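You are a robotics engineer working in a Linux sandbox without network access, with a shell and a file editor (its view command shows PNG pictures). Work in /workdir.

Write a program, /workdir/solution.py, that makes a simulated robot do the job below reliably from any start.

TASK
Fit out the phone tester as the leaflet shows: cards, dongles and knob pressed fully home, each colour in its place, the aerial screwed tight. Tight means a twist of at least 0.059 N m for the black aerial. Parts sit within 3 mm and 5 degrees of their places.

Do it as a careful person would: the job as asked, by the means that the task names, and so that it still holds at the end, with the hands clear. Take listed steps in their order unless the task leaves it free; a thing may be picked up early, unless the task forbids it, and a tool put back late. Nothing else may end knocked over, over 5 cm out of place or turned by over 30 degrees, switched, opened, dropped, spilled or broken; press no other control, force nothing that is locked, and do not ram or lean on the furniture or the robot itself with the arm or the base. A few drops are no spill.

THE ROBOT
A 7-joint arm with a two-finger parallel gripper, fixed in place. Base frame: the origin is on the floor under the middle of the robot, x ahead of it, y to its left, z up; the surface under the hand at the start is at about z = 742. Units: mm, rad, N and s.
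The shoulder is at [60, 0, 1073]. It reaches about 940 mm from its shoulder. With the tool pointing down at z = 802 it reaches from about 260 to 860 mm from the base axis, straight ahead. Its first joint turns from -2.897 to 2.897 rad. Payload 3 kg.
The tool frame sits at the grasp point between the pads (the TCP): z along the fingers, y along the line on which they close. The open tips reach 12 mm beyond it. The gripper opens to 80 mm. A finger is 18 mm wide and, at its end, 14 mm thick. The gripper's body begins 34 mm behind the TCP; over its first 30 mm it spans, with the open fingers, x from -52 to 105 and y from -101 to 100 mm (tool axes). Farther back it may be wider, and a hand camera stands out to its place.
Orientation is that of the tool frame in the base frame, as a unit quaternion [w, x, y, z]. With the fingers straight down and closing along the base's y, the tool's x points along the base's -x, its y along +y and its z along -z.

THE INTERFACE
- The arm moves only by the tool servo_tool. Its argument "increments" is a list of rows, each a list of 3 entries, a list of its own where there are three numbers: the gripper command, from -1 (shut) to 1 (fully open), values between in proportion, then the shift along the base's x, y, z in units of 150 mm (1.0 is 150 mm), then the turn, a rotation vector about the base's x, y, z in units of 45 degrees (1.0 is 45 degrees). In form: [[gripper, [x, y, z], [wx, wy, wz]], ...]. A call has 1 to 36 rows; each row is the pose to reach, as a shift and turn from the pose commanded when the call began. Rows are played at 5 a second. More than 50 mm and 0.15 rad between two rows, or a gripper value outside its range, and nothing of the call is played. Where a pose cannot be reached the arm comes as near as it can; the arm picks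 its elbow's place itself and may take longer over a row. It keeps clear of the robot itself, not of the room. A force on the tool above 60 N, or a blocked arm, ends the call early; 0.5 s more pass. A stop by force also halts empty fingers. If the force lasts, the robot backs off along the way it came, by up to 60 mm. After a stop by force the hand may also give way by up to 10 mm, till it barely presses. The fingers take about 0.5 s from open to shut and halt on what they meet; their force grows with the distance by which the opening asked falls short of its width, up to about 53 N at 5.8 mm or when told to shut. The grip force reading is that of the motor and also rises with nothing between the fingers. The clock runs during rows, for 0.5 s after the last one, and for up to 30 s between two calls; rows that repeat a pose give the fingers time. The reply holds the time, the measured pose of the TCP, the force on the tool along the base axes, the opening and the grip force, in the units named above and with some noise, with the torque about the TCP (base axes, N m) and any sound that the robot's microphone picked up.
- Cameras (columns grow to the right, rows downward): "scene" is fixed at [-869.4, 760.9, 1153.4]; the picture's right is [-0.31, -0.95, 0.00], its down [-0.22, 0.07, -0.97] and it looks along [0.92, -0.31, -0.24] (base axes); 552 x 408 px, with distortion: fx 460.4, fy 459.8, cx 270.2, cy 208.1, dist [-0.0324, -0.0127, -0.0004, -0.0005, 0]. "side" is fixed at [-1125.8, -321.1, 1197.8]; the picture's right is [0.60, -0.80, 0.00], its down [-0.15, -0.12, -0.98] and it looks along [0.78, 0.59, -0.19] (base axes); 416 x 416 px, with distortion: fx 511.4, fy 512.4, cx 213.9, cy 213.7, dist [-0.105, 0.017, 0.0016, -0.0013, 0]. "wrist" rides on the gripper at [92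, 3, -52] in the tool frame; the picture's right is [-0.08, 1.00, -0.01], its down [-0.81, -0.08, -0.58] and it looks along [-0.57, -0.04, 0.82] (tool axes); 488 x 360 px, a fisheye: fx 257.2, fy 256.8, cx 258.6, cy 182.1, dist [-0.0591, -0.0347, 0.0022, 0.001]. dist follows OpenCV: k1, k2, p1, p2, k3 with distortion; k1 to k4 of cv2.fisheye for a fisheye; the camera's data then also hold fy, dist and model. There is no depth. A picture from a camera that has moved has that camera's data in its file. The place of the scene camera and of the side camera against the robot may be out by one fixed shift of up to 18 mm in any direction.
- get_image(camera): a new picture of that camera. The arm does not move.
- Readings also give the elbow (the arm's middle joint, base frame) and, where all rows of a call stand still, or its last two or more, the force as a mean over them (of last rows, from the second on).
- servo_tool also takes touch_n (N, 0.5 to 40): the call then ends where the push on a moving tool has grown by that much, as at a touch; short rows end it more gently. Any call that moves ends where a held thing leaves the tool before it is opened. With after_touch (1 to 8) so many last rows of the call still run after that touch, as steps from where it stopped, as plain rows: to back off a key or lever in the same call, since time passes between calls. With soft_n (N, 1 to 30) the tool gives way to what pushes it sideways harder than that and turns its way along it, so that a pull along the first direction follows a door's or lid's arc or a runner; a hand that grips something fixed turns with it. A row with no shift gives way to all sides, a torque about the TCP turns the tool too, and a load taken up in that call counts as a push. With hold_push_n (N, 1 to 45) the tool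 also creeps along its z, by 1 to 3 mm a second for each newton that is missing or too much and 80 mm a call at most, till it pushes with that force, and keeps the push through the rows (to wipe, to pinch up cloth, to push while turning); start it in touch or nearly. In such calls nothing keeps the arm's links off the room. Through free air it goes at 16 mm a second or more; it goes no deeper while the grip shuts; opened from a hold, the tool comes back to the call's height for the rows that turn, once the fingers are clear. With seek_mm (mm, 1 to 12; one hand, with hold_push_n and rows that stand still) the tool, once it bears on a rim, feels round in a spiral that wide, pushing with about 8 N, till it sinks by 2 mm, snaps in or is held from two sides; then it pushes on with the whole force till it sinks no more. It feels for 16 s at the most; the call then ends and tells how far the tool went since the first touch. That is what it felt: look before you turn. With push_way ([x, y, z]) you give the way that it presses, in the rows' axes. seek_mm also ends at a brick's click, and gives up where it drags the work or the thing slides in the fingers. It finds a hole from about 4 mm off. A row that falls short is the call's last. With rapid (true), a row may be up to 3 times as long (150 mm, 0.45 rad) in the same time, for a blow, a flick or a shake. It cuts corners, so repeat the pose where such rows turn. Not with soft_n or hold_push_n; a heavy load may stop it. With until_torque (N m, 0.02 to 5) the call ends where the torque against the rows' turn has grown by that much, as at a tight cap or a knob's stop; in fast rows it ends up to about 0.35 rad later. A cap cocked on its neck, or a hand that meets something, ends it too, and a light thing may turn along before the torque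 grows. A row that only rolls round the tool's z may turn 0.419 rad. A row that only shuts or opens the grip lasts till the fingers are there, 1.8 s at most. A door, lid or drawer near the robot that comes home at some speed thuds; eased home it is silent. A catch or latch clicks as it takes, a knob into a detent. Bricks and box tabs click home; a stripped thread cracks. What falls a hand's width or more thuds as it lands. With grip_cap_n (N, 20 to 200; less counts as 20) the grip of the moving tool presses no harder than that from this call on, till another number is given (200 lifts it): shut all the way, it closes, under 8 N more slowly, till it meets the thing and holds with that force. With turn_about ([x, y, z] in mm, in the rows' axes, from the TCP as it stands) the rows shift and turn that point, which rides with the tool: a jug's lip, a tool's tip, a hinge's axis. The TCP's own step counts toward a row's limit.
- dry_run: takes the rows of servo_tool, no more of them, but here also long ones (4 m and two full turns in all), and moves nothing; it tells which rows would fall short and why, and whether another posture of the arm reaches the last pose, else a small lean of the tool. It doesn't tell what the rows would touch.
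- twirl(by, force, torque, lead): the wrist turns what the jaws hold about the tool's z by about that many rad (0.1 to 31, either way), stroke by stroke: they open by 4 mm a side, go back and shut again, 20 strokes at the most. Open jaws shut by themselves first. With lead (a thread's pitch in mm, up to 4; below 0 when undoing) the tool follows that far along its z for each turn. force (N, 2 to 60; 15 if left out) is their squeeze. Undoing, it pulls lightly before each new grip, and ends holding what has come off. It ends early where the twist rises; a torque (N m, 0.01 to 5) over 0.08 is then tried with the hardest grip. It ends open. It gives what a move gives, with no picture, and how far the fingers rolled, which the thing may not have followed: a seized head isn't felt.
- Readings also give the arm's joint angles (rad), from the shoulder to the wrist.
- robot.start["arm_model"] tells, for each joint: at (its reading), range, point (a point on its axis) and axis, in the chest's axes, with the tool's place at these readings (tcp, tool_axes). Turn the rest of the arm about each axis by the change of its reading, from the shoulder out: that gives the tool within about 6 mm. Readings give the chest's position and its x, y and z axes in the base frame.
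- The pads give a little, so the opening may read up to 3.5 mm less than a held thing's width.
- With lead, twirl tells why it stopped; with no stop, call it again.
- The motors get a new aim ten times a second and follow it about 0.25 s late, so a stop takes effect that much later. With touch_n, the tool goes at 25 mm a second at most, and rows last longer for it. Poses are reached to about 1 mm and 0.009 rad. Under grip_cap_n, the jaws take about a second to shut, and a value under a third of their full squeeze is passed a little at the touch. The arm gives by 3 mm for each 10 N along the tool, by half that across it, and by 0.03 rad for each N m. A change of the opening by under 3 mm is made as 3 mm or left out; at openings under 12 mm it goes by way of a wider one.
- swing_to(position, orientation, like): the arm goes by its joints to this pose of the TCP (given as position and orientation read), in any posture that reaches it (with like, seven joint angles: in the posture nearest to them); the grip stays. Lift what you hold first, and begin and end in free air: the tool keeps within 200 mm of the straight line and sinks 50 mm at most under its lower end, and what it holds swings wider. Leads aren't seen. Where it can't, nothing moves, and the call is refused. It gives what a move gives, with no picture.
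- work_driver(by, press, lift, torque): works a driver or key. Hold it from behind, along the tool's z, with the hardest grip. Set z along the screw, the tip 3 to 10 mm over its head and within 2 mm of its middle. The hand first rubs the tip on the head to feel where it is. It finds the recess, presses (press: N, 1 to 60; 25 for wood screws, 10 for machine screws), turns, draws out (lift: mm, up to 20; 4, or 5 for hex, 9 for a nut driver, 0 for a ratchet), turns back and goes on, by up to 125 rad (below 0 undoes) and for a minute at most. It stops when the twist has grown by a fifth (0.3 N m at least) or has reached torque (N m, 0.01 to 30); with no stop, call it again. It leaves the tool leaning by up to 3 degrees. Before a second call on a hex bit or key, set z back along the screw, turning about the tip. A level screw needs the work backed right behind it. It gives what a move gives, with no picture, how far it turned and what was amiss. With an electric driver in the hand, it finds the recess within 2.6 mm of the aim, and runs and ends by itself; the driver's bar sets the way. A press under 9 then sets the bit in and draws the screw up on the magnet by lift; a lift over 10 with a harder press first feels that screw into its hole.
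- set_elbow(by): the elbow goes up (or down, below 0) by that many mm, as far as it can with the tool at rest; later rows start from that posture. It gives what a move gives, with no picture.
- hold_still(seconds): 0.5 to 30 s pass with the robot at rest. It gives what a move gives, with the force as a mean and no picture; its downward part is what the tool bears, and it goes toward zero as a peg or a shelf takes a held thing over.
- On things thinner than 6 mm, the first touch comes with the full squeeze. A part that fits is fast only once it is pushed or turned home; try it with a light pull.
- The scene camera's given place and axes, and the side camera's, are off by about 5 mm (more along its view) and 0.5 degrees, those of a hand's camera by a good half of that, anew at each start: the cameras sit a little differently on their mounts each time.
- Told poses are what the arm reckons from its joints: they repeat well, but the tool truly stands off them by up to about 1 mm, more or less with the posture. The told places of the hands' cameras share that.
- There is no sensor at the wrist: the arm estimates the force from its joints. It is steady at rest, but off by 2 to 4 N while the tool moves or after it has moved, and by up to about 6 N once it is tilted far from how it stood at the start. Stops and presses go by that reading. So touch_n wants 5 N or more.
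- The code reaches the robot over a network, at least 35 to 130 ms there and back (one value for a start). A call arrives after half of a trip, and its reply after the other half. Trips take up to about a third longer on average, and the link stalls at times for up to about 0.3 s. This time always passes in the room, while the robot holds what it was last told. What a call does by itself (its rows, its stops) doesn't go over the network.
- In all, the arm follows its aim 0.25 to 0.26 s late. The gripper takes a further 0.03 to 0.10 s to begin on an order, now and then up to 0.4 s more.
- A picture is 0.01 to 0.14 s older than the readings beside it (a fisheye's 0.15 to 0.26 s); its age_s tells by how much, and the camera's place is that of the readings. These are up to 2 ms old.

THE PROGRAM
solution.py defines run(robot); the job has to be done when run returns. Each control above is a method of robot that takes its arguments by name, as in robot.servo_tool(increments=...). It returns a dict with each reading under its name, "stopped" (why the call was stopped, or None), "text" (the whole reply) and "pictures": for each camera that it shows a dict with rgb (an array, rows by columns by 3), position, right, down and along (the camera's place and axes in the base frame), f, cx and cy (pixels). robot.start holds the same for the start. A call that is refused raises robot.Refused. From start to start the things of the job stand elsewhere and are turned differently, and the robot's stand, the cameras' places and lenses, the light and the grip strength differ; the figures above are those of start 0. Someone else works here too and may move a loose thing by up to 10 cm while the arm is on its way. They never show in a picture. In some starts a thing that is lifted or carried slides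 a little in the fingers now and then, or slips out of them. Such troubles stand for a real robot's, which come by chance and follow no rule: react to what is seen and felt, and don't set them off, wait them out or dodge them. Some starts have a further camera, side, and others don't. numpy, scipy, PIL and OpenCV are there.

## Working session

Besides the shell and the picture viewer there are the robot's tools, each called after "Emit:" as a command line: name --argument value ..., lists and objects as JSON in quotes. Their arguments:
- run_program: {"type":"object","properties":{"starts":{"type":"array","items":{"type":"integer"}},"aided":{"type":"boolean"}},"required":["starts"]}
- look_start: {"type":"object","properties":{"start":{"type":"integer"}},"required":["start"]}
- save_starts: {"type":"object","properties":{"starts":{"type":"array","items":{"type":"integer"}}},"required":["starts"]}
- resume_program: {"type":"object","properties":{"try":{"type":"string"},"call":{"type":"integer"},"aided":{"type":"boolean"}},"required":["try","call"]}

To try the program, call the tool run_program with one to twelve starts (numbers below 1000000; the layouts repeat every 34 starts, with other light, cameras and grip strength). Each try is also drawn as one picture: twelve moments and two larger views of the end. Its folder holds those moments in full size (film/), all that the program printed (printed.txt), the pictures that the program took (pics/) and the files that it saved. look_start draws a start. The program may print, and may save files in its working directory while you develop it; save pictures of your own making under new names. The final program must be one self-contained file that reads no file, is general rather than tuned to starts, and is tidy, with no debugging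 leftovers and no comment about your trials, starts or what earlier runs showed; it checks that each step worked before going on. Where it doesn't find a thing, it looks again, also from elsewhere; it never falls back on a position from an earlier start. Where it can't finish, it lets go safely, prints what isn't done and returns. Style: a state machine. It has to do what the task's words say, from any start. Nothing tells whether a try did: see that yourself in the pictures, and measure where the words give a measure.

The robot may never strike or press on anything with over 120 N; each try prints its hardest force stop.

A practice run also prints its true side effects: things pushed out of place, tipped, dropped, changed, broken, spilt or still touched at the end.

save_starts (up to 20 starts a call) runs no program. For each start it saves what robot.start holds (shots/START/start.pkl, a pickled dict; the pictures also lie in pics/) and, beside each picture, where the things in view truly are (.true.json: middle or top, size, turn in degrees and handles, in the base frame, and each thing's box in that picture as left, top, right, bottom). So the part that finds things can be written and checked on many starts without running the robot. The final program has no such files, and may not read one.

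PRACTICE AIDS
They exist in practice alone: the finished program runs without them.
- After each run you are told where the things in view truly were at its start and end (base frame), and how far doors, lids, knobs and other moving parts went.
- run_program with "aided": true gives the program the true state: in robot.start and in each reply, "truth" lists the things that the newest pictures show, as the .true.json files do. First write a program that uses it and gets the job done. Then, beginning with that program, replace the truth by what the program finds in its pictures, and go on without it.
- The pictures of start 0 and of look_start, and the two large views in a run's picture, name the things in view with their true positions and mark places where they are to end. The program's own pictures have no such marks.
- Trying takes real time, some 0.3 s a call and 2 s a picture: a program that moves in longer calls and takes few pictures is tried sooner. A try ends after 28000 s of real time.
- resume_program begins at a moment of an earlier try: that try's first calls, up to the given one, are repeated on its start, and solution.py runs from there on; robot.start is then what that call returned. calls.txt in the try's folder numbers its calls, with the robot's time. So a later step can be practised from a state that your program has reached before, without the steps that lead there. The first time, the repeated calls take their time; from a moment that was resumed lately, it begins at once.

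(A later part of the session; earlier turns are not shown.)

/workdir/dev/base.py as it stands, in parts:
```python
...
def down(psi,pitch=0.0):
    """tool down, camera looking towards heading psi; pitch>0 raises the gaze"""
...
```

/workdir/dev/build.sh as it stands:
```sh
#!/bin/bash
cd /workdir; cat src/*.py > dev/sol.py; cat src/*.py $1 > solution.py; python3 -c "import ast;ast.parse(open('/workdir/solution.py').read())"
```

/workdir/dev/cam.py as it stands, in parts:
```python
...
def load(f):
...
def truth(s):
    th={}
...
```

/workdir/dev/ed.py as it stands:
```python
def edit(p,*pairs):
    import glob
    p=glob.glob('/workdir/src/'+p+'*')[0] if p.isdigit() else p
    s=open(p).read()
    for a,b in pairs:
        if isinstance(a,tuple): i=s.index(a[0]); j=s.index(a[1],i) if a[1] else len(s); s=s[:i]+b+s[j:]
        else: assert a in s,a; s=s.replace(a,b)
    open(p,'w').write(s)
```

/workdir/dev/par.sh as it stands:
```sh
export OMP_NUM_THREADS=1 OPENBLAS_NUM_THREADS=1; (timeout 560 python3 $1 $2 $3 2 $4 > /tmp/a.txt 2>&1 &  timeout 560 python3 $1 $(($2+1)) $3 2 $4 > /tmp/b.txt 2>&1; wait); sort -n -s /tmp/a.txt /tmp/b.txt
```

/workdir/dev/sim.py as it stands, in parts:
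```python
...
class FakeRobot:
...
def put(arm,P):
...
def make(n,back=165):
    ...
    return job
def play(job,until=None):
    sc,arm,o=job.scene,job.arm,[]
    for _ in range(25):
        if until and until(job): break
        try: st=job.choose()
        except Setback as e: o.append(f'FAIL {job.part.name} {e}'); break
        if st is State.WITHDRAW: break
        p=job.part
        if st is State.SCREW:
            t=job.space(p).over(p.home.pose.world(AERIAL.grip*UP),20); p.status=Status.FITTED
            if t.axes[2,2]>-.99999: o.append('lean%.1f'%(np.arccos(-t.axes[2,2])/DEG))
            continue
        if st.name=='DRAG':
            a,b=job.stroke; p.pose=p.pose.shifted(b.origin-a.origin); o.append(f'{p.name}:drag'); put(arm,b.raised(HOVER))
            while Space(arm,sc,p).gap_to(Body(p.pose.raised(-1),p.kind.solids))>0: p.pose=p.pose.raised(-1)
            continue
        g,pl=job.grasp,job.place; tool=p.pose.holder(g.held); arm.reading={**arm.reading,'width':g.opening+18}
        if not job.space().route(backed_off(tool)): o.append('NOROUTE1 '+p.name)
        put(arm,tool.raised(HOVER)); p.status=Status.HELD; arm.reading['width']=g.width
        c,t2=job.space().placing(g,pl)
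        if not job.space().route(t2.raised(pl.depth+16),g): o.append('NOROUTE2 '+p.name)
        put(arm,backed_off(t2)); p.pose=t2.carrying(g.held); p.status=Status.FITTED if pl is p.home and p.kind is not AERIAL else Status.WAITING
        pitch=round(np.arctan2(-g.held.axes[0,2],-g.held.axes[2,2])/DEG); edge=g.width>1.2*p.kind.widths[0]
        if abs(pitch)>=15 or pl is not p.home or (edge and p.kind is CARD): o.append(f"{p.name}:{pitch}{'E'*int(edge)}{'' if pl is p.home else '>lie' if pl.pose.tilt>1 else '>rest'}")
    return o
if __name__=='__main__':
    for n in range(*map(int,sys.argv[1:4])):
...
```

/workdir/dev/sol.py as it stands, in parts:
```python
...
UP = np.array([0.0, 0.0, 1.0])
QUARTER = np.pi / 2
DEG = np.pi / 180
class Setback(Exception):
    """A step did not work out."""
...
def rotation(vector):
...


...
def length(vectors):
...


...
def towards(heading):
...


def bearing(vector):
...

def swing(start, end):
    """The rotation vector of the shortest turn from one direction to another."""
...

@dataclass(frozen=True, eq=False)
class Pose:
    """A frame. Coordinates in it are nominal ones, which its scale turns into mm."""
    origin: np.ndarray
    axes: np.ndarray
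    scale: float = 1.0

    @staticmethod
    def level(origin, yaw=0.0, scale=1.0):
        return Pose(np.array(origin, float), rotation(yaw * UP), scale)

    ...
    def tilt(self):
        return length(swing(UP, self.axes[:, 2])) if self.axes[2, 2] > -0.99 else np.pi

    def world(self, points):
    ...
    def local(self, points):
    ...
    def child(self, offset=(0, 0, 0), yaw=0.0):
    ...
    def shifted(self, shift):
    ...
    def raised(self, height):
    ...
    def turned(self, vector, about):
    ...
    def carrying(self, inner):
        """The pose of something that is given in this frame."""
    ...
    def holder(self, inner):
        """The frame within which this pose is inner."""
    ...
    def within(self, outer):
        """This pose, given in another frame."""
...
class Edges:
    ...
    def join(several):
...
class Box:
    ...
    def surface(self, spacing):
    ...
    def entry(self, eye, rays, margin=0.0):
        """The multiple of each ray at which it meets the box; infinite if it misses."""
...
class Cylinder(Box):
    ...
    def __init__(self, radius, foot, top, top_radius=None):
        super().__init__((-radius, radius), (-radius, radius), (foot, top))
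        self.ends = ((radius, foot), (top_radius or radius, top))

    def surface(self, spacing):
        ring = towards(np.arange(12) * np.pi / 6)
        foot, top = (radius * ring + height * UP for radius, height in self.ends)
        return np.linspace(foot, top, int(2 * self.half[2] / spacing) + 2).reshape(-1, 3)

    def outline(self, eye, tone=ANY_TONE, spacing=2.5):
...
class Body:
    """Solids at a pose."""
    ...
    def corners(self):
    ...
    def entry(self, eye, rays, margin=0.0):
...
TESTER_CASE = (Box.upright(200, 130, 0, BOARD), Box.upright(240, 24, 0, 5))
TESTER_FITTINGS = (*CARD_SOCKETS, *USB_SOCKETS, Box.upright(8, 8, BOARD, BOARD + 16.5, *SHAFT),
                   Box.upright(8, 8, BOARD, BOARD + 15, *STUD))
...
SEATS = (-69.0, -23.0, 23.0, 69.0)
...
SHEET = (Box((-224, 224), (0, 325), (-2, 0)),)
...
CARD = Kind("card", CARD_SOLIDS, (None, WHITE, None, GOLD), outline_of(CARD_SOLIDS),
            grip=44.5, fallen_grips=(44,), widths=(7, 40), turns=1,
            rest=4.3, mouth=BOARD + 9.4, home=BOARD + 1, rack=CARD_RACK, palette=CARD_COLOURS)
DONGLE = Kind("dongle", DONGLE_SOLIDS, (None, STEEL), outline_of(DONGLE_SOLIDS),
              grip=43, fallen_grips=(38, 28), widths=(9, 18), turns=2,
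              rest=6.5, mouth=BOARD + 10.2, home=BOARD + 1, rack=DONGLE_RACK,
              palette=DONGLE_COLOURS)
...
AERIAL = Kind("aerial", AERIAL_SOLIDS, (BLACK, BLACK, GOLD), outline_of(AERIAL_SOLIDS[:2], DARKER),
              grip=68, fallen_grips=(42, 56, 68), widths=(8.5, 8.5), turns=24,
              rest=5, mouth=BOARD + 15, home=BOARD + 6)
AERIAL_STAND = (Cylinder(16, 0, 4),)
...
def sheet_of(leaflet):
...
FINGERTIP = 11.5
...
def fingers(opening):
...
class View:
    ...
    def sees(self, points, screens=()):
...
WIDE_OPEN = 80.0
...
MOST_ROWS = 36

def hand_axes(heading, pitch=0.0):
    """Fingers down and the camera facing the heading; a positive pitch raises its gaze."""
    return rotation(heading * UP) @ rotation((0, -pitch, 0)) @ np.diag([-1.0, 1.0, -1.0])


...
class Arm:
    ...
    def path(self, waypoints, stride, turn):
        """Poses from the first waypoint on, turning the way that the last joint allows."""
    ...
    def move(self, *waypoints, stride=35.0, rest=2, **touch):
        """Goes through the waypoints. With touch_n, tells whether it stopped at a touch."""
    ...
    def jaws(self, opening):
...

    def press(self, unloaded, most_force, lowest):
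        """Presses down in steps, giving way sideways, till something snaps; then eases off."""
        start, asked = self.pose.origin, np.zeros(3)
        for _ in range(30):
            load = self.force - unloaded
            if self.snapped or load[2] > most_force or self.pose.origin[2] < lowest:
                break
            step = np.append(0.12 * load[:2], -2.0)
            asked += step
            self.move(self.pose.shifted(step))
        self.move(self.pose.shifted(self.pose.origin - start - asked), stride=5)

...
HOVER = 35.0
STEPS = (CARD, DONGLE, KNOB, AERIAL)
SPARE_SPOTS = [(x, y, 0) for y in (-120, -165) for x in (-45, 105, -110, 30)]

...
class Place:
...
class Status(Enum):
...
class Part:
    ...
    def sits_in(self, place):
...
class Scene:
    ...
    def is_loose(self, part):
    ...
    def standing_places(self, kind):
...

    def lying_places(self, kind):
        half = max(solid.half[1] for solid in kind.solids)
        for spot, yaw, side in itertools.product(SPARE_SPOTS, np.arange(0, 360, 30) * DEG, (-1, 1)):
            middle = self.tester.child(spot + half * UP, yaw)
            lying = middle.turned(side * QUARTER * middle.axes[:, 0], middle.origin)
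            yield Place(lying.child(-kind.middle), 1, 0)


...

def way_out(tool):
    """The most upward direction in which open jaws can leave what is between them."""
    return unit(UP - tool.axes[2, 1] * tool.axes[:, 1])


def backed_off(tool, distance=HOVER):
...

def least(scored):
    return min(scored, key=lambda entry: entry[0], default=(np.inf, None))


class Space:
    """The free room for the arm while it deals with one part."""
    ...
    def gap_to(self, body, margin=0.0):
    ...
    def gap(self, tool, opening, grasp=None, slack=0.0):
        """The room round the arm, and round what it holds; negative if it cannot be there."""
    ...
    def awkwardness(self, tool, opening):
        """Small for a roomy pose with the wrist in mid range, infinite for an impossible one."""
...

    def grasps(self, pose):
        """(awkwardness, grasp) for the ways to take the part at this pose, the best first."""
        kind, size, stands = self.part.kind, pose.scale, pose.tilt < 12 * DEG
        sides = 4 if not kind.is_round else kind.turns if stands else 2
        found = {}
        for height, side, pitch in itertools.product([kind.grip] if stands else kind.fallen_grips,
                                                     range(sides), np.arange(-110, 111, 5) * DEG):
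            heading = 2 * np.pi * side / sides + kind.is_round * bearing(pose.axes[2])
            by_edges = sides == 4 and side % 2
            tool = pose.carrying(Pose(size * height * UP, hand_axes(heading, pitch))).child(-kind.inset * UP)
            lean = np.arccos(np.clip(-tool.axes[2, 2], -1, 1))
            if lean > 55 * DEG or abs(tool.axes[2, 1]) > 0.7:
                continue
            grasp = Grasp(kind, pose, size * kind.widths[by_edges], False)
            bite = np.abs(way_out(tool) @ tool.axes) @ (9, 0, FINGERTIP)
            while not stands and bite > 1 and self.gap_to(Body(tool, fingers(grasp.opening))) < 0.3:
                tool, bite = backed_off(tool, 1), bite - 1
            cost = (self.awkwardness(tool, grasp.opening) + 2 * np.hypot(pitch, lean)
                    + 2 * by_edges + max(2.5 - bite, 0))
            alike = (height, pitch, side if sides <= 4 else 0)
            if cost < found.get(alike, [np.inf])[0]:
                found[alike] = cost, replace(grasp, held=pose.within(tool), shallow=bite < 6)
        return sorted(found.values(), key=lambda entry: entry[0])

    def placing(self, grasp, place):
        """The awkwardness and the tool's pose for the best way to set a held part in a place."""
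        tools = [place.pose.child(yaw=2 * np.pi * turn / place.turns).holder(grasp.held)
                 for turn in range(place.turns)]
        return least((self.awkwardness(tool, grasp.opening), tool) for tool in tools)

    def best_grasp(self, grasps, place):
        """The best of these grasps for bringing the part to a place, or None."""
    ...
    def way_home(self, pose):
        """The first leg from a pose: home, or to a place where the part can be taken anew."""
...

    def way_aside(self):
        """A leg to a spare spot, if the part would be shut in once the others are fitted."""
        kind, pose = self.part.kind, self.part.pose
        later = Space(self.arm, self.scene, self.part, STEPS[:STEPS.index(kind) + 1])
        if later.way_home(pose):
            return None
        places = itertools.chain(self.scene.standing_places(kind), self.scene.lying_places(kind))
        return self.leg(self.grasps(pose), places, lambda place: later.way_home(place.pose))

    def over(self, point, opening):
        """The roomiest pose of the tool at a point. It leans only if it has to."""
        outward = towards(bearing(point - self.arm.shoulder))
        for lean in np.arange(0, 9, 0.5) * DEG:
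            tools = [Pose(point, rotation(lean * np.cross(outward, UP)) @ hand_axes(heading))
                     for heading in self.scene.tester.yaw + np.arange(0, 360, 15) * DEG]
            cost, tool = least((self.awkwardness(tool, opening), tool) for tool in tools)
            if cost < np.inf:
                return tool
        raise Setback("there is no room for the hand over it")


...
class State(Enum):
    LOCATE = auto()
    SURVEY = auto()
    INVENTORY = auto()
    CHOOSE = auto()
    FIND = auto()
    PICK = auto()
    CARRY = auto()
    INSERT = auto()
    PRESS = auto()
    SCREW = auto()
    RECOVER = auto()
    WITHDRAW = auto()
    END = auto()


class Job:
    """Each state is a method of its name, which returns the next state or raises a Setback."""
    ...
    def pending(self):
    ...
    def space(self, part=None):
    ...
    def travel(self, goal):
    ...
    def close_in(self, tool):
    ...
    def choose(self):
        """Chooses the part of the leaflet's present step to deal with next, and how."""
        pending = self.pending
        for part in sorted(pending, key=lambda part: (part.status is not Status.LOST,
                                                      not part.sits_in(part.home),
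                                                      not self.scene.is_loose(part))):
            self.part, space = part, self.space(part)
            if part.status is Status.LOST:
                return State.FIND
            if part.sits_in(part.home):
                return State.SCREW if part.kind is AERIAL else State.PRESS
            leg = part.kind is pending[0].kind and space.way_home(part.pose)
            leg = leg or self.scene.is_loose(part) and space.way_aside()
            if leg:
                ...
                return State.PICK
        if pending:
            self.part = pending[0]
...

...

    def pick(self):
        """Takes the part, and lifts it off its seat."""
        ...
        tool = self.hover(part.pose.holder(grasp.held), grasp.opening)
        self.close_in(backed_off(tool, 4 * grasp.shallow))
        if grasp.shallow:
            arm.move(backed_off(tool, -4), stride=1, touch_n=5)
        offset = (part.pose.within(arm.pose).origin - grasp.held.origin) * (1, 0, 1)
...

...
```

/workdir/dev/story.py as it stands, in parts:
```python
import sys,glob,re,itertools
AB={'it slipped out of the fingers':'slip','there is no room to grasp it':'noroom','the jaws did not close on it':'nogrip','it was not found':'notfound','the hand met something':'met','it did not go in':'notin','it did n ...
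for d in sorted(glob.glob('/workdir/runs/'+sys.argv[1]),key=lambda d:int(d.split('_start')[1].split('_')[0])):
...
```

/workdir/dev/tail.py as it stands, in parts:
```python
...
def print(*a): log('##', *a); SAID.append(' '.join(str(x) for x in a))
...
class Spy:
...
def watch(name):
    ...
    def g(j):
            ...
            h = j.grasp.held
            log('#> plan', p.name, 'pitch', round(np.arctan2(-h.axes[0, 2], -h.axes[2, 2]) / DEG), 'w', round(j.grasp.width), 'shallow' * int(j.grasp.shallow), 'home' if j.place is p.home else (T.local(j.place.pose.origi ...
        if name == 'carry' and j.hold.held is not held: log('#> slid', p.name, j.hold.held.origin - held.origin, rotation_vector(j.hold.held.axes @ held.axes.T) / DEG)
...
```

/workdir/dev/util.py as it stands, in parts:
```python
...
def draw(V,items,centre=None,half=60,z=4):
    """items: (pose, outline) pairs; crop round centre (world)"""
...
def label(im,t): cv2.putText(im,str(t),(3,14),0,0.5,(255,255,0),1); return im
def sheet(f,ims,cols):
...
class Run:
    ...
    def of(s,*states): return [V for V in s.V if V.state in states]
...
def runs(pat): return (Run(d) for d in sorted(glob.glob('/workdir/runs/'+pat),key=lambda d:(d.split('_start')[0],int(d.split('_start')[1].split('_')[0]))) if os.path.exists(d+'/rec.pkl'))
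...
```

```bash
cd /workdir/dev
cat > cases.py <<'E'
# collects the first found pose of each fallen part -> cases.pkl ; case(i) rebuilds a job
from sim import *
def collect(pat):
    out=[]
    for R in runs(pat):
        n=int(R.name.split('_start')[1].split('_')[0]); seen=[]
        homes={V.part:V.home for V in R.V if V.part}; first=next((V for V in R.V if V.parts),None)
        for A,B in zip(R.V,R.V[1:]):
            if A.state=='FIND' and B.visit!=A.visit and B.part==A.part and A.part in A.truth:
                P=B.pose; m=P.world(A.kind.middle)
                if length(m-A.truth[A.part]['centre'])>3 or any(length(m-q)<8 for q in seen) or P.tilt<.2: continue
                seen.append(m); now={a:(b,c) for a,b,c in A.parts}
                parts=[(a,b,vars(homes[a]) if a in homes else None,*now.get(a,(None,'FITTED'))) for a,b,c in first.parts]
                out.append(dict(name=R.name,n=n,part=A.part,pose=vars(P),parts=parts,tester=R.d['tester'],leaflet=R.d['leaflet'],racks=R.d['racks'],end={p[1]:p[2] for p in R.d['parts']}))
    return out
def case(c):
    job=Job(FakeRobot(c['n']%34)); sc=job.scene; T=sc.tester=Pose(**c['tester']); K={k.name:k for k in STEPS}
    sc.fixtures=[Body(sheet_of(Pose(**c['leaflet'])),SHEET),Body(T,TESTER_CASE),Body(T,TESTER_FITTINGS)]
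    for k in (CARD,DONGLE):
        rack=Pose(**c['racks'][k.name]); sc.fixtures.append(Body(rack,k.rack)); sc.seats[k]=[Place(rack.child((0,y,k.rest)),2,T.scale*(k.rack[0].high[2]-k.rest)) for y in SEATS]
    for name,p0,home,pose,st in c['parts']:
        k=K[name.split()[-1]]; H=Pose(**(home or c['end'][name])); q=Part(k,name,None,Place(H,k.turns,T.scale*(k.mouth-k.home)),H if st=='FITTED' else Pose(**pose),Status.FITTED if st=='FITTED' else Status.WAITING); sc.parts.append(q)
        if name==c['part']: p=q; q.pose=Pose(**c['pose'])
    sc.fixtures.append(Body(Pose(**p0).child(-5*UP),AERIAL_STAND)); sc.seats[AERIAL]=[Place(Pose(**p0),24,0)]
    m=p.pose.world(p.kind.middle); put(job.arm,Pose(T.world((0,-60,170)),hand_axes(bearing(m-job.arm.shoulder))))
    return job,p,T.local(m),round(bearing(p.pose.axes[:,2]@T.axes)/DEG)
if __name__=='__main__':
    if len(sys.argv)==2: C=collect(sys.argv[1]); pickle.dump(C,open('cases.pkl','wb')); print(len(C))
    else:
        C=pickle.load(open('cases.pkl','rb'))
        for i in range(*map(int,sys.argv[1:4])):
            job,p,u,h=case(C[i]); t=time.time(); tl=round(p.pose.tilt/DEG),round(np.arcsin(abs(p.pose.axes[2,0]))/DEG); r=round(length((p.pose.origin-job.arm.shoulder)[:2]))
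            o=play(job,lambda j:p.sits_in(p.home))
            print(i,C[i]['n'],p.kind.name,u.round().astype(int),h,tl,r,*[s.replace('there is no room to grasp it','').replace(p.name,'') for s in o],round(time.time()-t),flush=True)
E
python3 cases.py '02[01]*' > /tmp/n; cat /tmp/n; bash par.sh cases.py 0 $(cat /tmp/n)
```

```text
30
0 3 dongle [140  18   5] 143 (91, 7) 706 :-65E 2
1 0 dongle [-52 -17  34] 72 (91, 87) 672 FAIL   7
2 1 card [-127  -52    3] 6 (86, 1) 641 FAIL   4
3 1 dongle [318  84   7] 5 (93, 30) 958 FAIL   5
4 1 knob [ 105 -112   12] 1 (86, 28) 674 :-60 1
5 1 aerial [ -56 -132    6] 146 (91, 35) 577 FAIL   11
6 2 card [30 22 39] 5 (110, 2) 728 FAIL   37
7 2 dongle [128 -23   6] -15 (90, 1) 736 :-65E>rest 4
8 2 knob [ 9 11 39] -34 (127, 14) 723 FAIL   2
9 2 aerial [  19 -112    7] 49 (91, 55) 582 FAIL   5
10 4 card [-131  -60    3] -98 (85, 2) 638 FAIL   3
11 4 dongle [ 13 -81   5] -177 (91, 8) 555 FAIL   5
12 4 aerial [134 -63   6] 44 (91, 75) 542 :-65 2
13 5 card [-74   7  38] 19 (103, 4) 591 FAIL   6
14 5 dongle [ -91 -116    5] 119 (91, 2) 463 :85E>lie :-60E 28
15 5 dongle [137 -19   5] 66 (92, 4) 651 FAIL   6
16 5 aerial [133   8   8] 65 (96, 33) 657 FAIL   5
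17 9 card [-191  -42   34] 179 (47, 47) 607 :20 0
18 9 dongle [  60 -123    4] 104 (89, 2) 615 :70E>lie :-65E 10
19 9 dongle [116 -94   5] -64 (90, 13) 699 FAIL   4
20 9 aerial [  30 -155   43] -104 (27, 21) 603 :-20 1
21 9 aerial [  68 -141    6] -71 (91, 56) 644 :45 2
22 13 card [-187    3   33] 1 (49, 49) 735 :-30 4
23 13 card [-38   9  37] -15 (107, 0) 638 FAIL   7
24 13 card [-122   56   15] -179 (123, 10) 696 FAIL   7
25 13 aerial [ 49 -21  32] 77 (92, 38) 516 FAIL   8
26 22 card [-156  -81   27] 73 (83, 0) 552 :-55E 1
27 22 dongle [124 -51   5] -121 (92, 7) 752 FAIL   10
28 22 dongle [  81 -121    5] -99 (91, 0) 660 FAIL   6
29 22 dongle [139 -23  18] 152 (116, 28) 761 FAIL   3
```

```bash
cd /workdir/dev; cat > t26.py <<'E'
from util import *
ims=[]
for R in runs('021*'):
    Vs=[V for V in R.of('FIND') if V.part=='knob' and 'knob' in V.truth]
    if not Vs or R.name[-1] in '05': continue
    t=Vs[0].truth['knob']; c=np.array(t['centre'],float); print(R.name,R.tester.local(c),t.get('tilt'))
    Vs=[V for V in Vs if V.sees(c[None],V.bodies)[0]]; Vs.sort(key=lambda V:length(V.eye-c)); pick=[]
    for V in Vs:
        if all(length(V.eye-W.eye)>50 for W in pick): pick.append(V)
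    ims+=[label(draw(V,[],c,25,4),round(length(V.eye-c))) for V in (pick*6)[:6]]
sheet('/workdir/v/a.png',ims,6)
E
python3 t26.py
```

```text
021_start1 [ 103.98 -111.18   11.12] 85
021_start2 [ 8.11 10.36 40.11] 59
021_start4 [-54.23 171.34  10.44] 85
021_start22 [ 75.19 -86.43  11.2 ] 90
```

View /workdir/v/a.png

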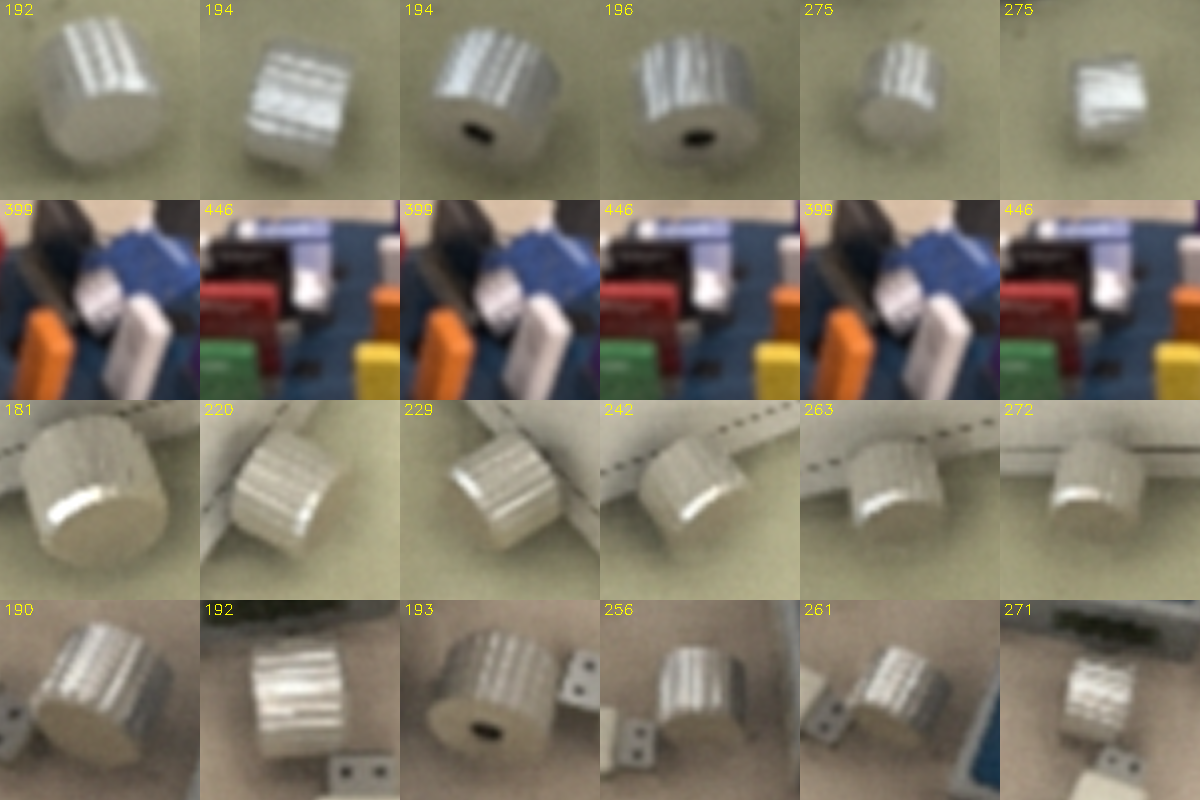

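```bash
cd /workdir/dev; python3 - <<'E'
from ed import edit
edit('60',
(("@dataclass(frozen=True, eq=False)\nclass Grasp","def way_out"),'''@dataclass(frozen=True, eq=False)
class Grasp:
    kind: Kind
    held: Pose       # the part within the tool's frame
    width: float
    opening: float
    bite: float      # by so much the fingertips reach under the grasp point


'''),
(("    def lying_places(self","@dataclass(frozen=True, eq=False)\nclass Grasp"),'''    def lying_places(self, kind, pose):
        """Places at the spare spots where the part leans as it does at this pose."""
        middle, lowest = pose.world(kind.middle), Body(pose, kind.solids).surface()[:, 2].min()
        for spot, yaw in itertools.product(SPARE_SPOTS, np.arange(0, 360, 30) * DEG):
            shift = self.tester.world(spot) - (*middle[:2], lowest)
            yield Place(pose.turned(yaw * UP, middle).shifted(shift), 1, 0)

    def settled(self, kind, pose):
        """How a part comes to lie flat when it is let go at this pose on the bench."""
        height = self.tester.origin[2] + pose.scale * max(solid.half[1] for solid in kind.solids)
        axis = towards(bearing(pose.axes[:, 2]))
        return Pose(np.append(pose.world(kind.middle)[:2], height),
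                    np.array([np.cross(UP, axis), UP, axis]).T, pose.scale).child(-kind.middle)


'''),
(("    def grasps(self, pose)","    def placing(self"),'''    def grasp_at(self, tool, pose, width, clearance):
        """(awkwardness, grasp) with the tool here, or as deep as its fingers can go."""
        opening, bite = round(width) + clearance, np.abs(way_out(tool) @ tool.axes) @ (9, 0, FINGERTIP)
        while pose.tilt > STANDING and bite > 1 and self.gap(tool, opening) < 0.3:
            tool, bite = backed_off(tool, 1), bite - 1
        cost = self.awkwardness(tool, opening) + 2 * lean_of(tool) + max(3 - bite, 0)
        return cost, Grasp(self.part.kind, pose.within(tool), width, opening, bite)

    def grasps(self, pose):
        """(awkwardness, grasp) for the ways to take the part squarely at this pose."""
        kind, size, stands = self.part.kind, pose.scale, pose.tilt <= STANDING
        sides = 4 if not kind.is_round else kind.turns if stands else 2
        found = {}
        for height, side, pitch in itertools.product([kind.grip] if stands else kind.fallen_grips,
                                                     range(sides), np.arange(-90, 91, 5) * DEG):
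            heading = 2 * np.pi * side / sides + kind.is_round * bearing(pose.axes[2])
            by_edges = sides == 4 and side % 2
            tool = pose.carrying(Pose(size * height * UP, hand_axes(heading, pitch))).child(-kind.inset * UP)
            if lean_of(tool) < 55 * DEG and abs(tool.axes[2, 1]) < 0.7:
                cost, grasp = self.grasp_at(tool, pose, size * kind.widths[by_edges], 12)
                found.setdefault((height, pitch, side * (sides <= 4)), []).append(
                    (cost + abs(pitch) + 2 * by_edges, grasp))
        return ranked(least(alike) for alike in found.values())

    def pinches(self):
        """Like grasps, but from any side and anywhere along the part, which may turn in the jaws."""
        kind, pose, found = self.part.kind, self.part.pose, []
        points = Body(pose, kind.solids).surface(2)
        for pitch, roll in np.array(PINCH_LEANS) * DEG:
            for share, heading in itertools.product((0.5, 0.35, 0.65, 0.2, 0.8, 0.95), range(0, 360, 15)):
                tool = Pose(pose.world(share * kind.top * UP),
                            hand_axes(heading * DEG, pitch) @ rotation((roll, 0, 0)))
                between = points[np.abs(tool.local(points)[:, 0]) < 10]
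                across = tool.local(between)[:, 1]
                if np.ptp(across) > WIDE_OPEN - 20:
                    continue
                cost, grasp = self.grasp_at(tool.child((0, (across.min() + across.max()) / 2, 0)),
                                            pose, np.ptp(across), 8)
                on_pads = across[pose.holder(grasp.held).local(between)[:, 2] < FINGERTIP - 3]
                skew = np.arccos(min(np.abs(tool.axes[:, 1] @ pose.axes[:, 2]), 1))
                if len(on_pads) and np.ptp(on_pads) > 0.85 * grasp.width:
                    found.append((cost + 3 * np.sin(2 * skew) + np.cos(skew) + 3 * abs(share - 0.6), grasp))
            if len(ranked(found)) > 20:
                break
        return ranked(found)

'''),
(("    def way_aside(self)","    def over(self"),'''    def later(self):
        """The space once all other parts up to this part's step are fitted."""
        return Space(self.arm, self.scene, self.part, STEPS[:STEPS.index(self.part.kind) + 1])

    def way_aside(self, later):
        """A leg to a spare spot, from which there is a way home in the later space."""
        scene, kind, pose = self.scene, self.part.kind, self.part.pose
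        if pose.tilt <= STANDING:
            return self.leg(self.grasps(pose), scene.standing_places(kind),
                            lambda place: later.way_home(place.pose))
        return self.leg(self.pinches(), scene.lying_places(kind, pose),
                        lambda place: later.way_home(scene.settled(kind, place.pose)))

    def stroke(self):
        """The first and last pose of shut fingertips that drag the part into the open, or None."""
        body = Body(self.part.pose, self.part.kind.solids)
        over = body.pose.world(0.55 * self.part.kind.top * UP) + 100 * UP
        point = over + (FINGERTIP - body.entry(over, -UP)) * UP
        open_bench = self.scene.tester.world(np.mean(SPARE_SPOTS, axis=0))
        shifts = []
        for way in towards(self.scene.tester.yaw + np.arange(0, 360, 15) * DEG):
            for shift in np.arange(10, 200, 10)[:, None] * way:
                if self.gap_to(Body(body.pose.shifted(shift + 2 * UP), body.solids)) < 0:
                    break
                crowding = max(70 - length((self.points - point - shift)[:, :2]).min(), 0)
                shifts.append((3 * crowding + length(point + shift - open_bench) + length(shift), shift))
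        for _, shift in ranked(shifts)[:40]:
            tools = [Pose(point, hand_axes(heading * DEG, pitch * DEG))
                     for heading in range(0, 360, 10) for pitch in (0, 20)]
            cost, tool = least((lean_of(tool) + max(self.awkwardness(tool.shifted(share * shift + UP), 0)
                                                    for share in np.linspace(0, 1, 8)), tool) for tool in tools
                               if self.awkwardness(tool.raised(1), 0) < np.inf)
            if cost < np.inf:
                return tool, tool.shifted(shift)
        return None

'''),
("def least(scored):",'''def lean_of(tool):
    return np.pi - tool.tilt


def ranked(scored):
    return sorted((entry for entry in scored if entry[0] < np.inf), key=lambda entry: entry[0])


def least(scored):'''),
("SPARE_SPOTS = ","STANDING = 12 * DEG\nPINCH_LEANS = ((0, 0), (20, 0), (-20, 0), (0, 12), (0, -12), (40, 0), (20, 15), (20, -15))\nSPARE_SPOTS = "))
edit('10',("        return length(swing(UP, self.axes[:, 2])) if self.axes[2, 2] > -0.99 else np.pi","        return np.arccos(np.clip(self.axes[2, 2], -1, 1))"))
edit('70',
(("            leg = part.kind is pending[0].kind","        if pending:"),'''            if part.kind is pending[0].kind:
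                leg = space.way_home(part.pose) or self.scene.is_loose(part) and space.way_aside(space)
                self.stroke = not leg and self.scene.is_loose(part) and space.stroke()
                if self.stroke:
                    return State.DRAG
            else:
                later = space.later()
                leg = self.scene.is_loose(part) and not later.way_home(part.pose) and space.way_aside(later)
            if leg:
                self.grasp, self.place = leg
                return State.PICK
'''),
("""        self.close_in(backed_off(tool, 4 * grasp.shallow))
        if grasp.shallow:
""","""        shallow = grasp.bite < 6
        self.close_in(backed_off(tool, 4 * shallow))
        if shallow:
"""))
edit('sim.py',("        pitch=round(","        if pl.pose.tilt>STANDING: p.pose=sc.settled(p.kind,p.pose); o.append('w%d,b%d'%(g.width,g.bite))\n        pitch=round("))
edit('tail.py',("int(j.grasp.shallow)","int(j.grasp.bite < 6)"))
E
./build.sh dev/tail.py; bash par.sh cases.py 0 30
```

```text
0 3 dongle [140  18   5] 143 (91, 7) 706 :-65E 3
Traceback (most recent call last):
  File "/workdir/dev/cases.py", line 33, in <module>
    o=play(job,lambda j:p.sits_in(p.home))
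  File "/workdir/dev/sim.py", line 27, in play
    try: st=job.choose()
            ~~~~~~~~~~^^
  File "/workdir/dev/sol.py", line 1604, in choose
    return State.DRAG
           ^^^^^^^^^^
AttributeError: type object 'State' has no attribute 'DRAG'
Traceback (most recent call last):
  File "/workdir/dev/cases.py", line 33, in <module>
    o=play(job,lambda j:p.sits_in(p.home))
  File "/workdir/dev/sim.py", line 27, in play
    try: st=job.choose()
            ~~~~~~~~~~^^
  File "/workdir/dev/sol.py", line 1604, in choose
    return State.DRAG
           ^^^^^^^^^^
AttributeError: type object 'State' has no attribute 'DRAG'
1 0 dongle [-52 -17  34] 72 (91, 87) 672 w17,b1 :-92E>lie :-70E 48
3 1 dongle [318  84   7] 5 (93, 30) 958 FAIL   4
5 1 aerial [ -56 -132    6] 146 (91, 35) 577 FAIL   4
7 2 dongle [128 -23   6] -15 (90, 1) 736 :-65E>rest 5
9 2 aerial [  19 -112    7] 49 (91, 55) 582 FAIL   12
11 4 dongle [ 13 -81   5] -177 (91, 8) 555 FAIL   44
13 5 card [-74   7  38] 19 (103, 4) 591 w58,b8 :-122E>lie :40E>rest 21
15 5 dongle [137 -19   5] 66 (92, 4) 651 w52,b4 :-95E>lie :-70E 28
17 9 card [-191  -42   34] 179 (47, 47) 607 :20 1
19 9 dongle [116 -94   5] -64 (90, 13) 699 w31,b4 :-90E>lie :-70E>rest 12
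21 9 aerial [  68 -141    6] -71 (91, 56) 644 :-90 2
```

```bash
cd /workdir/dev; python3 - <<'E'
from ed import edit
edit('70',("    PICK = auto()\n","    DRAG = auto()\n    PICK = auto()\n"),
("    def pick(self):",'''    def drag(self):
        """Drags a part that the fingers cannot get round into the open."""
        arm, (first, last) = self.arm, self.stroke
        arm.jaws(0)
        self.travel(first.raised(HOVER))
        self.close_in(first.raised(10))
        self.part.status = Status.LOST
        if not arm.move(first.raised(-8), stride=1.5, touch_n=6):
            raise Setback("the fingertips did not meet it")
        arm.wipe(last.origin - first.origin)
        self.part.pose = self.part.pose.shifted(last.origin - first.origin)
        arm.move(arm.pose.raised(HOVER), stride=10)
        return State.FIND

    def pick(self):'''))
edit('50',("    def press(self,",'''    def wipe(self, shift):
        """Moves by a shift while it keeps pressing down."""
        poses = self.path([self.pose, self.pose.shifted(shift)], 4, 0.1)
        for first in range(0, len(poses), MOST_ROWS):
            pass

    def press(self,'''))
E
./build.sh dev/tail.py; cat > t27.py <<'E'
from cases import *
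C=pickle.load(open('cases.pkl','rb'))
for i in map(int,sys.argv[1:]):
    job,p,u,h=case(C[i]); sp=job.space(p); sc=job.scene
    pit=lambda g:round(np.arctan2(-g.held.axes[0,2],-g.held.axes[2,2])/DEG)
    G=sp.grasps(p.pose); print(i,'grasps',sorted({pit(g) for c,g in G}),'pinches',len(sp.pinches()))
    k=p.kind
    for pl in [p.home]+sc.standing_places(k)[:4]:
        ok=[a for a in range(-90,91,5) if any(sp.placing(Grasp(k,Pose.level((0,0,0),0,p.pose.scale).within(Pose(p.pose.scale*g*UP,hand_axes(QUARTER,a*DEG))),k.widths[1],k.widths[1]+12,5),pl)[0]<np.inf for g in k.fallen_grips)]
        print('  place',ok[:1],ok[-1:],round(sp.gap_to(Body(pl.pose.raised(pl.depth+4),k.solids)),1))
E
python3 t27.py 5 9 11
```

```text
5 grasps [-90, 90] pinches 44
  place [-90] [80] 4.0
  place [-85] [60] 4.0
  place [-85] [60] 4.0
  place [-85] [60] 4.0
  place [-85] [60] -0.2
9 grasps [] pinches 22
  place [-90] [75] 4.0
  place [-85] [55] 4.0
  place [-85] [55] 4.0
  place [-85] [55] 4.0
  place [-85] [55] 0.2
11 grasps [] pinches 0
  place [-40] [30] 4.0
  place [-60] [35] 4.0
  place [-55] [35] 4.0
  place [-40] [40] 4.0
  place [-30] [30] 4.0
```

```bash
cd /workdir/dev; python3 - <<'E'
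from ed import edit
edit('50',(("    def wipe(self","    def press(self,"),''))
edit('70',("arm.wipe(last.origin - first.origin)","arm.move(arm.pose.shifted(last.origin - first.origin), stride=6, hold_push_n=8, push_way=[0, 0, -1])"))
edit('10',("""        self.ends = ((radius, foot), (top_radius or radius, top))

    def surface(self, spacing):
        ring = towards(np.arange(12) * np.pi / 6)
        foot, top = (radius * ring + height * UP for radius, height in self.ends)
        return np.linspace(foot, top, int(2 * self.half[2] / spacing) + 2).reshape(-1, 3)
""","""        self.ends = ((radius, foot), (top_radius or radius, top))
        self.corners = np.vstack([radius * towards(np.arange(0, 360, 30) * DEG) + height * UP
                                  for radius, height in self.ends])

    def surface(self, spacing):
        return np.linspace(*np.split(self.corners, 2), int(2 * self.half[2] / spacing) + 2).reshape(-1, 3)
"""))
edit('60',("PINCH_LEANS = ((0, 0), (20, 0), (-20, 0), (0, 12), (0, -12), (40, 0), (20, 15), (20, -15))",
"LEANS = sorted(itertools.product(np.arange(-45, 31, 15) * DEG, np.arange(-14, 15, 14) * DEG), key=length)"),
("np.array(PINCH_LEANS) * DEG","LEANS"),
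("hand_axes(heading * DEG, pitch) @ rotation((roll, 0, 0)))","hand_axes(heading * DEG, pitch, roll))"),
("""        while pose.tilt > STANDING and bite > 1 and self.gap(tool, opening) < 0.3:
            tool, bite = backed_off(tool, 1), bite - 1
""","""        if pose.tilt > STANDING and self.gap(backed_off(tool, int(bite - 1)), opening) > 0.3:
            while self.gap(tool, opening) < 0.3:
                tool, bite = backed_off(tool, 1), bite - 1
"""),
(("    def stroke(self)","    def over(self"),'''    def stroke(self):
        """The first and last pose of shut fingertips that drag the part into the open, or None."""
        kind, pose, shifts, tools = self.part.kind, self.part.pose, [], []
        open_bench = self.scene.tester.world(np.mean(SPARE_SPOTS, axis=0))
        for way in towards(self.scene.tester.yaw + np.arange(0, 360, 15) * DEG):
            for shift in np.arange(10, 200, 10)[:, None] * way:
                if self.gap_to(Body(pose.shifted(shift + 2 * UP), kind.solids)) < 0:
                    break
                end = pose.world(kind.middle) + shift
                crowding = max(70 - length((self.points - end)[:, :2]).min(), 0)
                if length(shift) > 15:
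                    shifts.append((4 * crowding + length(end - open_bench) + length(shift), shift))
        for share, heading, lean in itertools.product((0.55, 0.35, 0.75), range(0, 360, 10), LEANS):
            over = pose.world(share * kind.top * UP) + 100 * UP
            tool = Pose(over, hand_axes(heading * DEG, *lean))
            tips = over[2] - Body(tool, fingers(0)).corners()[:, 2].min()
            tool = tool.raised(tips - Body(pose, kind.solids).entry(over, -UP))
            tools.append((self.awkwardness(tool, 0) + 3 * lean_of(tool) + 5 * abs(share - 0.55), tool))
        for (_, shift), (_, tool) in itertools.product(ranked(shifts), ranked(tools)[:60]):
            if all(self.gap(tool.shifted(share * shift), 0) > 1 for share in np.linspace(1, 0.1, 10)):
                return tool, tool.shifted(shift)
        return None

'''))
edit('50',("def hand_axes(heading, pitch=0.0):","def hand_axes(heading, pitch=0.0, roll=0.0):"),("@ np.diag([-1.0, 1.0, -1.0])","@ rotation((roll, 0, 0)) * (-1, 1, -1)"))
E
./build.sh dev/tail.py; bash par.sh cases.py 0 30
```

```text
0 3 dongle [140  18   5] 143 (91, 7) 706 w47,b3 :-93E>lie :45E 8
1 0 dongle [-52 -17  34] 72 (91, 87) 672 w17,b1 :-92E>lie :-70E 16
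3 1 dongle [318  84   7] 5 (93, 30) 958 FAIL   3
5 1 aerial [ -56 -132    6] 146 (91, 35) 577 w47,b5 :-93E>lie :-90 4
7 2 dongle [128 -23   6] -15 (90, 1) 736 :-65E>rest 4
9 2 aerial [  19 -112    7] 49 (91, 55) 582 w57,b3 :-108E>lie :45 10
11 4 dongle [ 13 -81   5] -177 (91, 8) 555 FAIL   21
13 5 card [-74   7  38] 19 (103, 4) 591 w58,b8 :-122E>lie :40E>rest 10
15 5 dongle [137 -19   5] 66 (92, 4) 651 w52,b4 :-95E>lie :-70E 13
17 9 card [-191  -42   34] 179 (47, 47) 607 :20 0
19 9 dongle [116 -94   5] -64 (90, 13) 699 w31,b4 :-90E>lie :-70E>rest 6
21 9 aerial [  68 -141    6] -71 (91, 56) 644 :-90 2
```

```bash
cd /workdir/dev; python3 - <<'E'
from ed import edit
edit('60',
(("    def grasp_at(self","    def grasps(self"),'''    def grasp_at(self, tool, pose, width, clearance):
        """(awkwardness, grasp) with the tool here or, on a fallen part, as deep as it can go."""
        opening, bite = round(width) + clearance, np.abs(way_out(tool) @ tool.axes) @ (9, 0, FINGERTIP)
        back = int(bite - 1) if pose.tilt > STANDING else 0
        while back > 0 and self.gap(backed_off(tool, back - 1), opening) > 0.3:
            back -= 1
        tool, bite = backed_off(tool, back), bite - back
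        return (self.awkwardness(tool, opening) + max(3 - bite, 0),
                Grasp(self.part.kind, pose.within(tool), width, opening, bite))

'''),
("(cost + abs(pitch) + 2 * by_edges, grasp)","(cost + 2 * np.hypot(pitch, lean_of(tool)) + 2 * by_edges, grasp)"),
(("    def pinches(self","    def placing(self"),'''    def pinches(self):
        """Like grasps, but from any side and anywhere along the part, which may turn in the jaws."""
        kind, pose, found = self.part.kind, self.part.pose, []
        points = Body(pose, kind.solids).surface(2)
        for lean, share, heading in itertools.product(LEANS, np.arange(0.2, 1, 0.15), range(0, 360, 15)):
            tool = Pose(pose.world(share * kind.top * UP),
                        hand_axes(bearing(pose.axes[:, 2]) + heading * DEG, *lean))
            beside, across, _ = tool.local(points).T
            between = np.abs(beside) < 10
            low, high = across[between].min(), across[between].max()
            turn = (np.ptp(across) > high - low + 3) * np.arcsin(0.99 * abs(tool.axes[:, 1] @ pose.axes[:, 2]))
            if high - low < WIDE_OPEN - 18 and turn < 48 * DEG:
                cost, grasp = self.grasp_at(tool.child((0, (low + high) / 2, 0)), pose, high - low, 8)
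                on_pads = across[between & (pose.holder(grasp.held).local(points)[:, 2] < FINGERTIP - 3)]
                if len(on_pads) and np.ptp(on_pads) > 0.85 * grasp.width:
                    found.append((cost + 4 * turn + 2 * lean_of(tool) + 3 * abs(share - 0.6), grasp))
        return ranked(found)

'''),
("""        return self.leg(self.pinches(), scene.lying_places(kind, pose),
                        lambda place: later.way_home(scene.settled(kind, place.pose)))
""","""        pinches, places = self.pinches(), list(scene.lying_places(kind, pose))
        leads_on = lru_cache(lambda place: later.way_home(scene.settled(kind, place.pose)))
        return self.leg(pinches[:4], places, leads_on) or self.leg(pinches[4:30], places, leads_on)
"""),
("tool.raised(tips - Body(pose, kind.solids).entry(over, -UP))","tool.raised(tips - min(Body(pose, kind.solids).entry(over, -UP), 100))"),
("product(ranked(shifts), ranked(tools)[:60])","product(ranked(shifts)[:40], ranked(tools)[:60])"))
E
./build.sh dev/tail.py; sed -i 's/timeout 560/timeout 500/g' par.sh; bash par.sh cases.py 0 30
```

```text
0 3 dongle [140  18   5] 143 (91, 7) 706 w47,b3 :-93E>lie :45E 17
1 0 dongle [-52 -17  34] 72 (91, 87) 672 w14,b1 :-91E>lie :-70E 13
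3 1 dongle [318  84   7] 5 (93, 30) 958 FAIL   4
5 1 aerial [ -56 -132    6] 146 (91, 35) 577 w11,b5 :-91E>lie :-85 11
7 2 dongle [128 -23   6] -15 (90, 1) 736 :-65E>rest 4
9 2 aerial [  19 -112    7] 49 (91, 55) 582 w12,b2 :91E>lie :-70 14
11 4 dongle [ 13 -81   5] -177 (91, 8) 555 FAIL   20
13 5 card [-74   7  38] 19 (103, 4) 591 w60,b6 :115E>lie :40E>rest 23
15 5 dongle [137 -19   5] 66 (92, 4) 651 w50,b4 :-94E>lie :-65E 16
17 9 card [-191  -42   34] 179 (47, 47) 607 :20 1
19 9 dongle [116 -94   5] -64 (90, 13) 699 w49,b4 :-89E>lie :40E 17
21 9 aerial [  68 -141    6] -71 (91, 56) 644 :45 1
```

```bash
cd /workdir/dev; (timeout 100 python3 -X faulthandler -c "
import faulthandler,sys; faulthandler.dump_traceback_later(60,exit=True); sys.argv=['c','2','3']; exec(open('cases.py').read())" 2>&1 | cut -c1-100 | head -14)
```

```text
Timeout (0:01:00)!
Thread 0x00007f257236a780 (most recent call first):
  File "/workdir/dev/sol.py", line ??? in shifted
  <invalid frame>
```

```bash
cd /workdir/dev; cat > t28.py <<'E'
from cases import *
import signal,traceback
def h(*a): traceback.print_stack(a[1],limit=8); sys.exit()
signal.signal(signal.SIGALRM,h); signal.alarm(60)
C=pickle.load(open('cases.pkl','rb')); job,p,u,h=case(C[2]); sp=job.space(p); t=time.time()
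P=sp.pinches(); print(len(P),time.time()-t,[(round(c,1),round(g.width),round(g.bite)) for c,g in P[:5]],flush=True)
for pl in list(job.scene.lying_places(p.kind,p.pose))[:26]:
    t=time.time(); print(int(bool(sp.best_grasp(P[:4],pl))),int(bool(sp.way_home(job.scene.settled(p.kind,pl.pose)))),round(time.time()-t,1),end=' | ',flush=True)
E
python3 t28.py 2>&1 | cut -c1-600
```

```text
30 11.18722677230835 [(np.float64(1.9), 48, 2), (np.float64(2.0), 48, 2), (np.float64(2.3), 41, 2), (np.float64(2.5), 41, 2), (np.float64(2.5), 49, 2)]
1 0 0.2 | 1 0 0.2 | 0 0 0.2 | 1 0 0.3 | 1 0 0.2 | 1 0 0.2 | 1 0 0.3 | 1 0 0.2 | 0 0 0.1 | 0 0 0.0 | 1 0 0.1 | 1 0 0.2 | 1 0 0.2 | 1 0 0.1 | 1 0 0.1 | 0 0 0.1 | 0 0 0.1 | 0 0 0.2 | 1 0 0.1 | 1 0 0.2 | 1 0 0.1 | 0 0 0.1 | 0 0 0.1 | 1 0 0.1 | 1 0 0.4 | 1 0 0.4 | 
```

```bash
cd /workdir/dev; cat > t28.py <<'E'
from cases import *
C=pickle.load(open('cases.pkl','rb')); job,p,u,h=case(C[2]); sp=job.space(p); print(p.pose.scale)
pit=lambda g:round(np.arctan2(-g.held.axes[0,2],-g.held.axes[2,2])/DEG)
for pl in list(job.scene.lying_places(p.kind,p.pose))[48:60:2]:
    print(sorted({pit(g) for c,g in sp.grasps(job.scene.settled(p.kind,pl.pose))}))
E
python3 t28.py 2>&1 | cut -c1-600; python3 t27.py 2 6 10
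```

```text
1.0479986243579942
[-90, -85, -80, -75, 75, 80, 85, 90]
[-90, -85, -80, 80, 85, 90]
[50, 55, 60, 65, 70, 75, 80, 85]
[-90, -85, -80, 45, 50, 55, 80, 85, 90]
[-90, 90]
[40, 45, 50, 55]
2 grasps [] pinches 30
  place [-35] [15] 4.0
  place [-50] [35] 4.2
  place [-35] [35] 4.0
  place [-25] [25] 4.0
  place [-20] [20] 4.2
6 grasps [-90, -85, 85, 90] pinches 229
  place [-35] [30] 4.0
  place [-55] [30] 4.2
  place [-45] [30] 4.0
  place [-35] [35] 4.0
  place [-20] [20] 4.2
10 grasps [] pinches 19
  place [-45] [35] 4.0
  place [-75] [30] 4.2
  place [-40] [30] 4.0
  place [-25] [25] 4.0
  place [-20] [20] 4.2
```

```bash
cd /workdir/dev; python3 - <<'E'
from ed import edit
edit('60',
("""        axis = towards(bearing(pose.axes[:, 2]))
""","""        face, axis = np.copysign(UP, pose.axes[2, 1]), towards(bearing(pose.axes[:, 2]))
"""),("np.array([np.cross(UP, axis), UP, axis]).T","np.array([np.cross(face, axis), face, axis]).T"))
edit('20',("fallen_grips=(44,)","fallen_grips=(44, 49)"),("fallen_grips=(38, 28)","fallen_grips=(36, 44)"))
edit('70',
(("            if part.kind is pending[0].kind:","            if leg:"),'''            leg = part.kind is pending[0].kind and space.way_home(part.pose)
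            if not leg and self.scene.is_loose(part) and not space.later().way_home(part.pose):
                leg = space.way_aside()
                self.stroke = not leg and part.pose.tilt > STANDING and space.stroke()
                if self.stroke:
                    return State.DRAG
'''))
edit('60',("""    def way_aside(self, later):
        \"\"\"A leg to a spare spot, from which there is a way home in the later space.\"\"\"
        scene, kind, pose = self.scene, self.part.kind, self.part.pose
""","""    def way_aside(self):
        \"\"\"A leg to a spare spot, from which there will be a way home.\"\"\"
        scene, kind, pose, later = self.scene, self.part.kind, self.part.pose, self.later()
"""))
E
./build.sh dev/tail.py; cat > t28.py <<'E'
from sim import *
for n in range(*map(int,sys.argv[1:4])):
    job=make(n); sc=job.scene; o=[]
    for k in (1,5,9):
        p=sc.parts[k]; L=job.space(p).later(); P=sc.settled(p.kind,p.pose.turned((1,0,0),p.pose.origin))
        o.append(sum(bool(L.gap_to(Body(pl.pose.raised(4),p.kind.solids))>3 and L.way_home(sc.settled(p.kind,pl.pose))) for pl in list(sc.lying_places(p.kind,P))[48:72]))
    print(n,o,flush=True)
E
bash par.sh t28.py 0 34 | tr '\n' ' '
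```

```text
0 [4, 5, 24] 1 [9, 10, 24] 2 [3, 6, 23] 3 [7, 5, 21] 4 [7, 8, 20] 5 [4, 6, 22] 6 [3, 8, 24] 7 [0, 9, 24] 8 [5, 5, 24] 9 [6, 8, 24] 10 [4, 7, 24] 11 [6, 9, 21] 12 [10, 11, 23] 13 [3, 9, 21] 14 [5, 10, 24] 15 [7, 7, 24] 16 [4, 7, 22] 17 [7, 5, 21] 18 [2, 4, 24] 19 [5, 5, 22] 20 [10, 8, 22] 21 [9, 9, 19] 22 [2, 9, 24] 23 [9, 9, 23] 
```

```bash
cd /workdir/dev
bash par.sh cases.py 0 30 | awk '$1%2==0'
```

```text
0 3 dongle [140  18   5] 143 (91, 7) 706 w47,b3 :-93E>lie :45E 17
```

```bash
cd /workdir/dev; sed -i 's/for _ in range(25):/for _ in range(steps):/; s/def play(job,until=None):/def play(job,until=None,steps=25):/' sim.py; sed -i 's/p.sits_in(p.home))/p.sits_in(p.home),7)/' cases.py;  timeout 400 python3 cases.py 2 3
```

```text
2 1 card [-127  -52    3] 6 (86, 1) 641 :drag :drag :drag :drag :drag :drag :drag 283
```

```bash
cd /workdir/dev; cat > t28.py <<'E'
from cases import *
C=pickle.load(open('cases.pkl','rb')); job,p,u,h=case(C[2]); sp=job.space(p); L=sp.later(); sc=job.scene
pit=lambda g:round(np.arctan2(-g.held.axes[0,2],-g.held.axes[2,2])/DEG)
print([(q.name[:5],sc.tester.local(q.home.pose.origin).round().tolist()) for q in sc.parts[:4]],p.name)
print(''.join(str(int(bool(L.way_home(sc.settled(p.kind,pl.pose))))) for pl in sc.lying_places(p.kind,p.pose)))
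print([bool(L.best_grasp(L.grasps(s.pose),p.home)) for s in sc.seats[CARD]])
E
python3 t28.py 2>&1 | cut -c1-600
```

```text
[('blue ', [32.0, 30.0, 27.0]), ('black', [-4.0, 30.0, 27.0]), ('red c', [-40.0, 30.0, 27.0]), ('green', [-76.0, 30.0, 27.0])] blue card
000000000000000000000000000000000000000000000000000000000000000000000000000000000000000000000000
[True, True, True, True]
```

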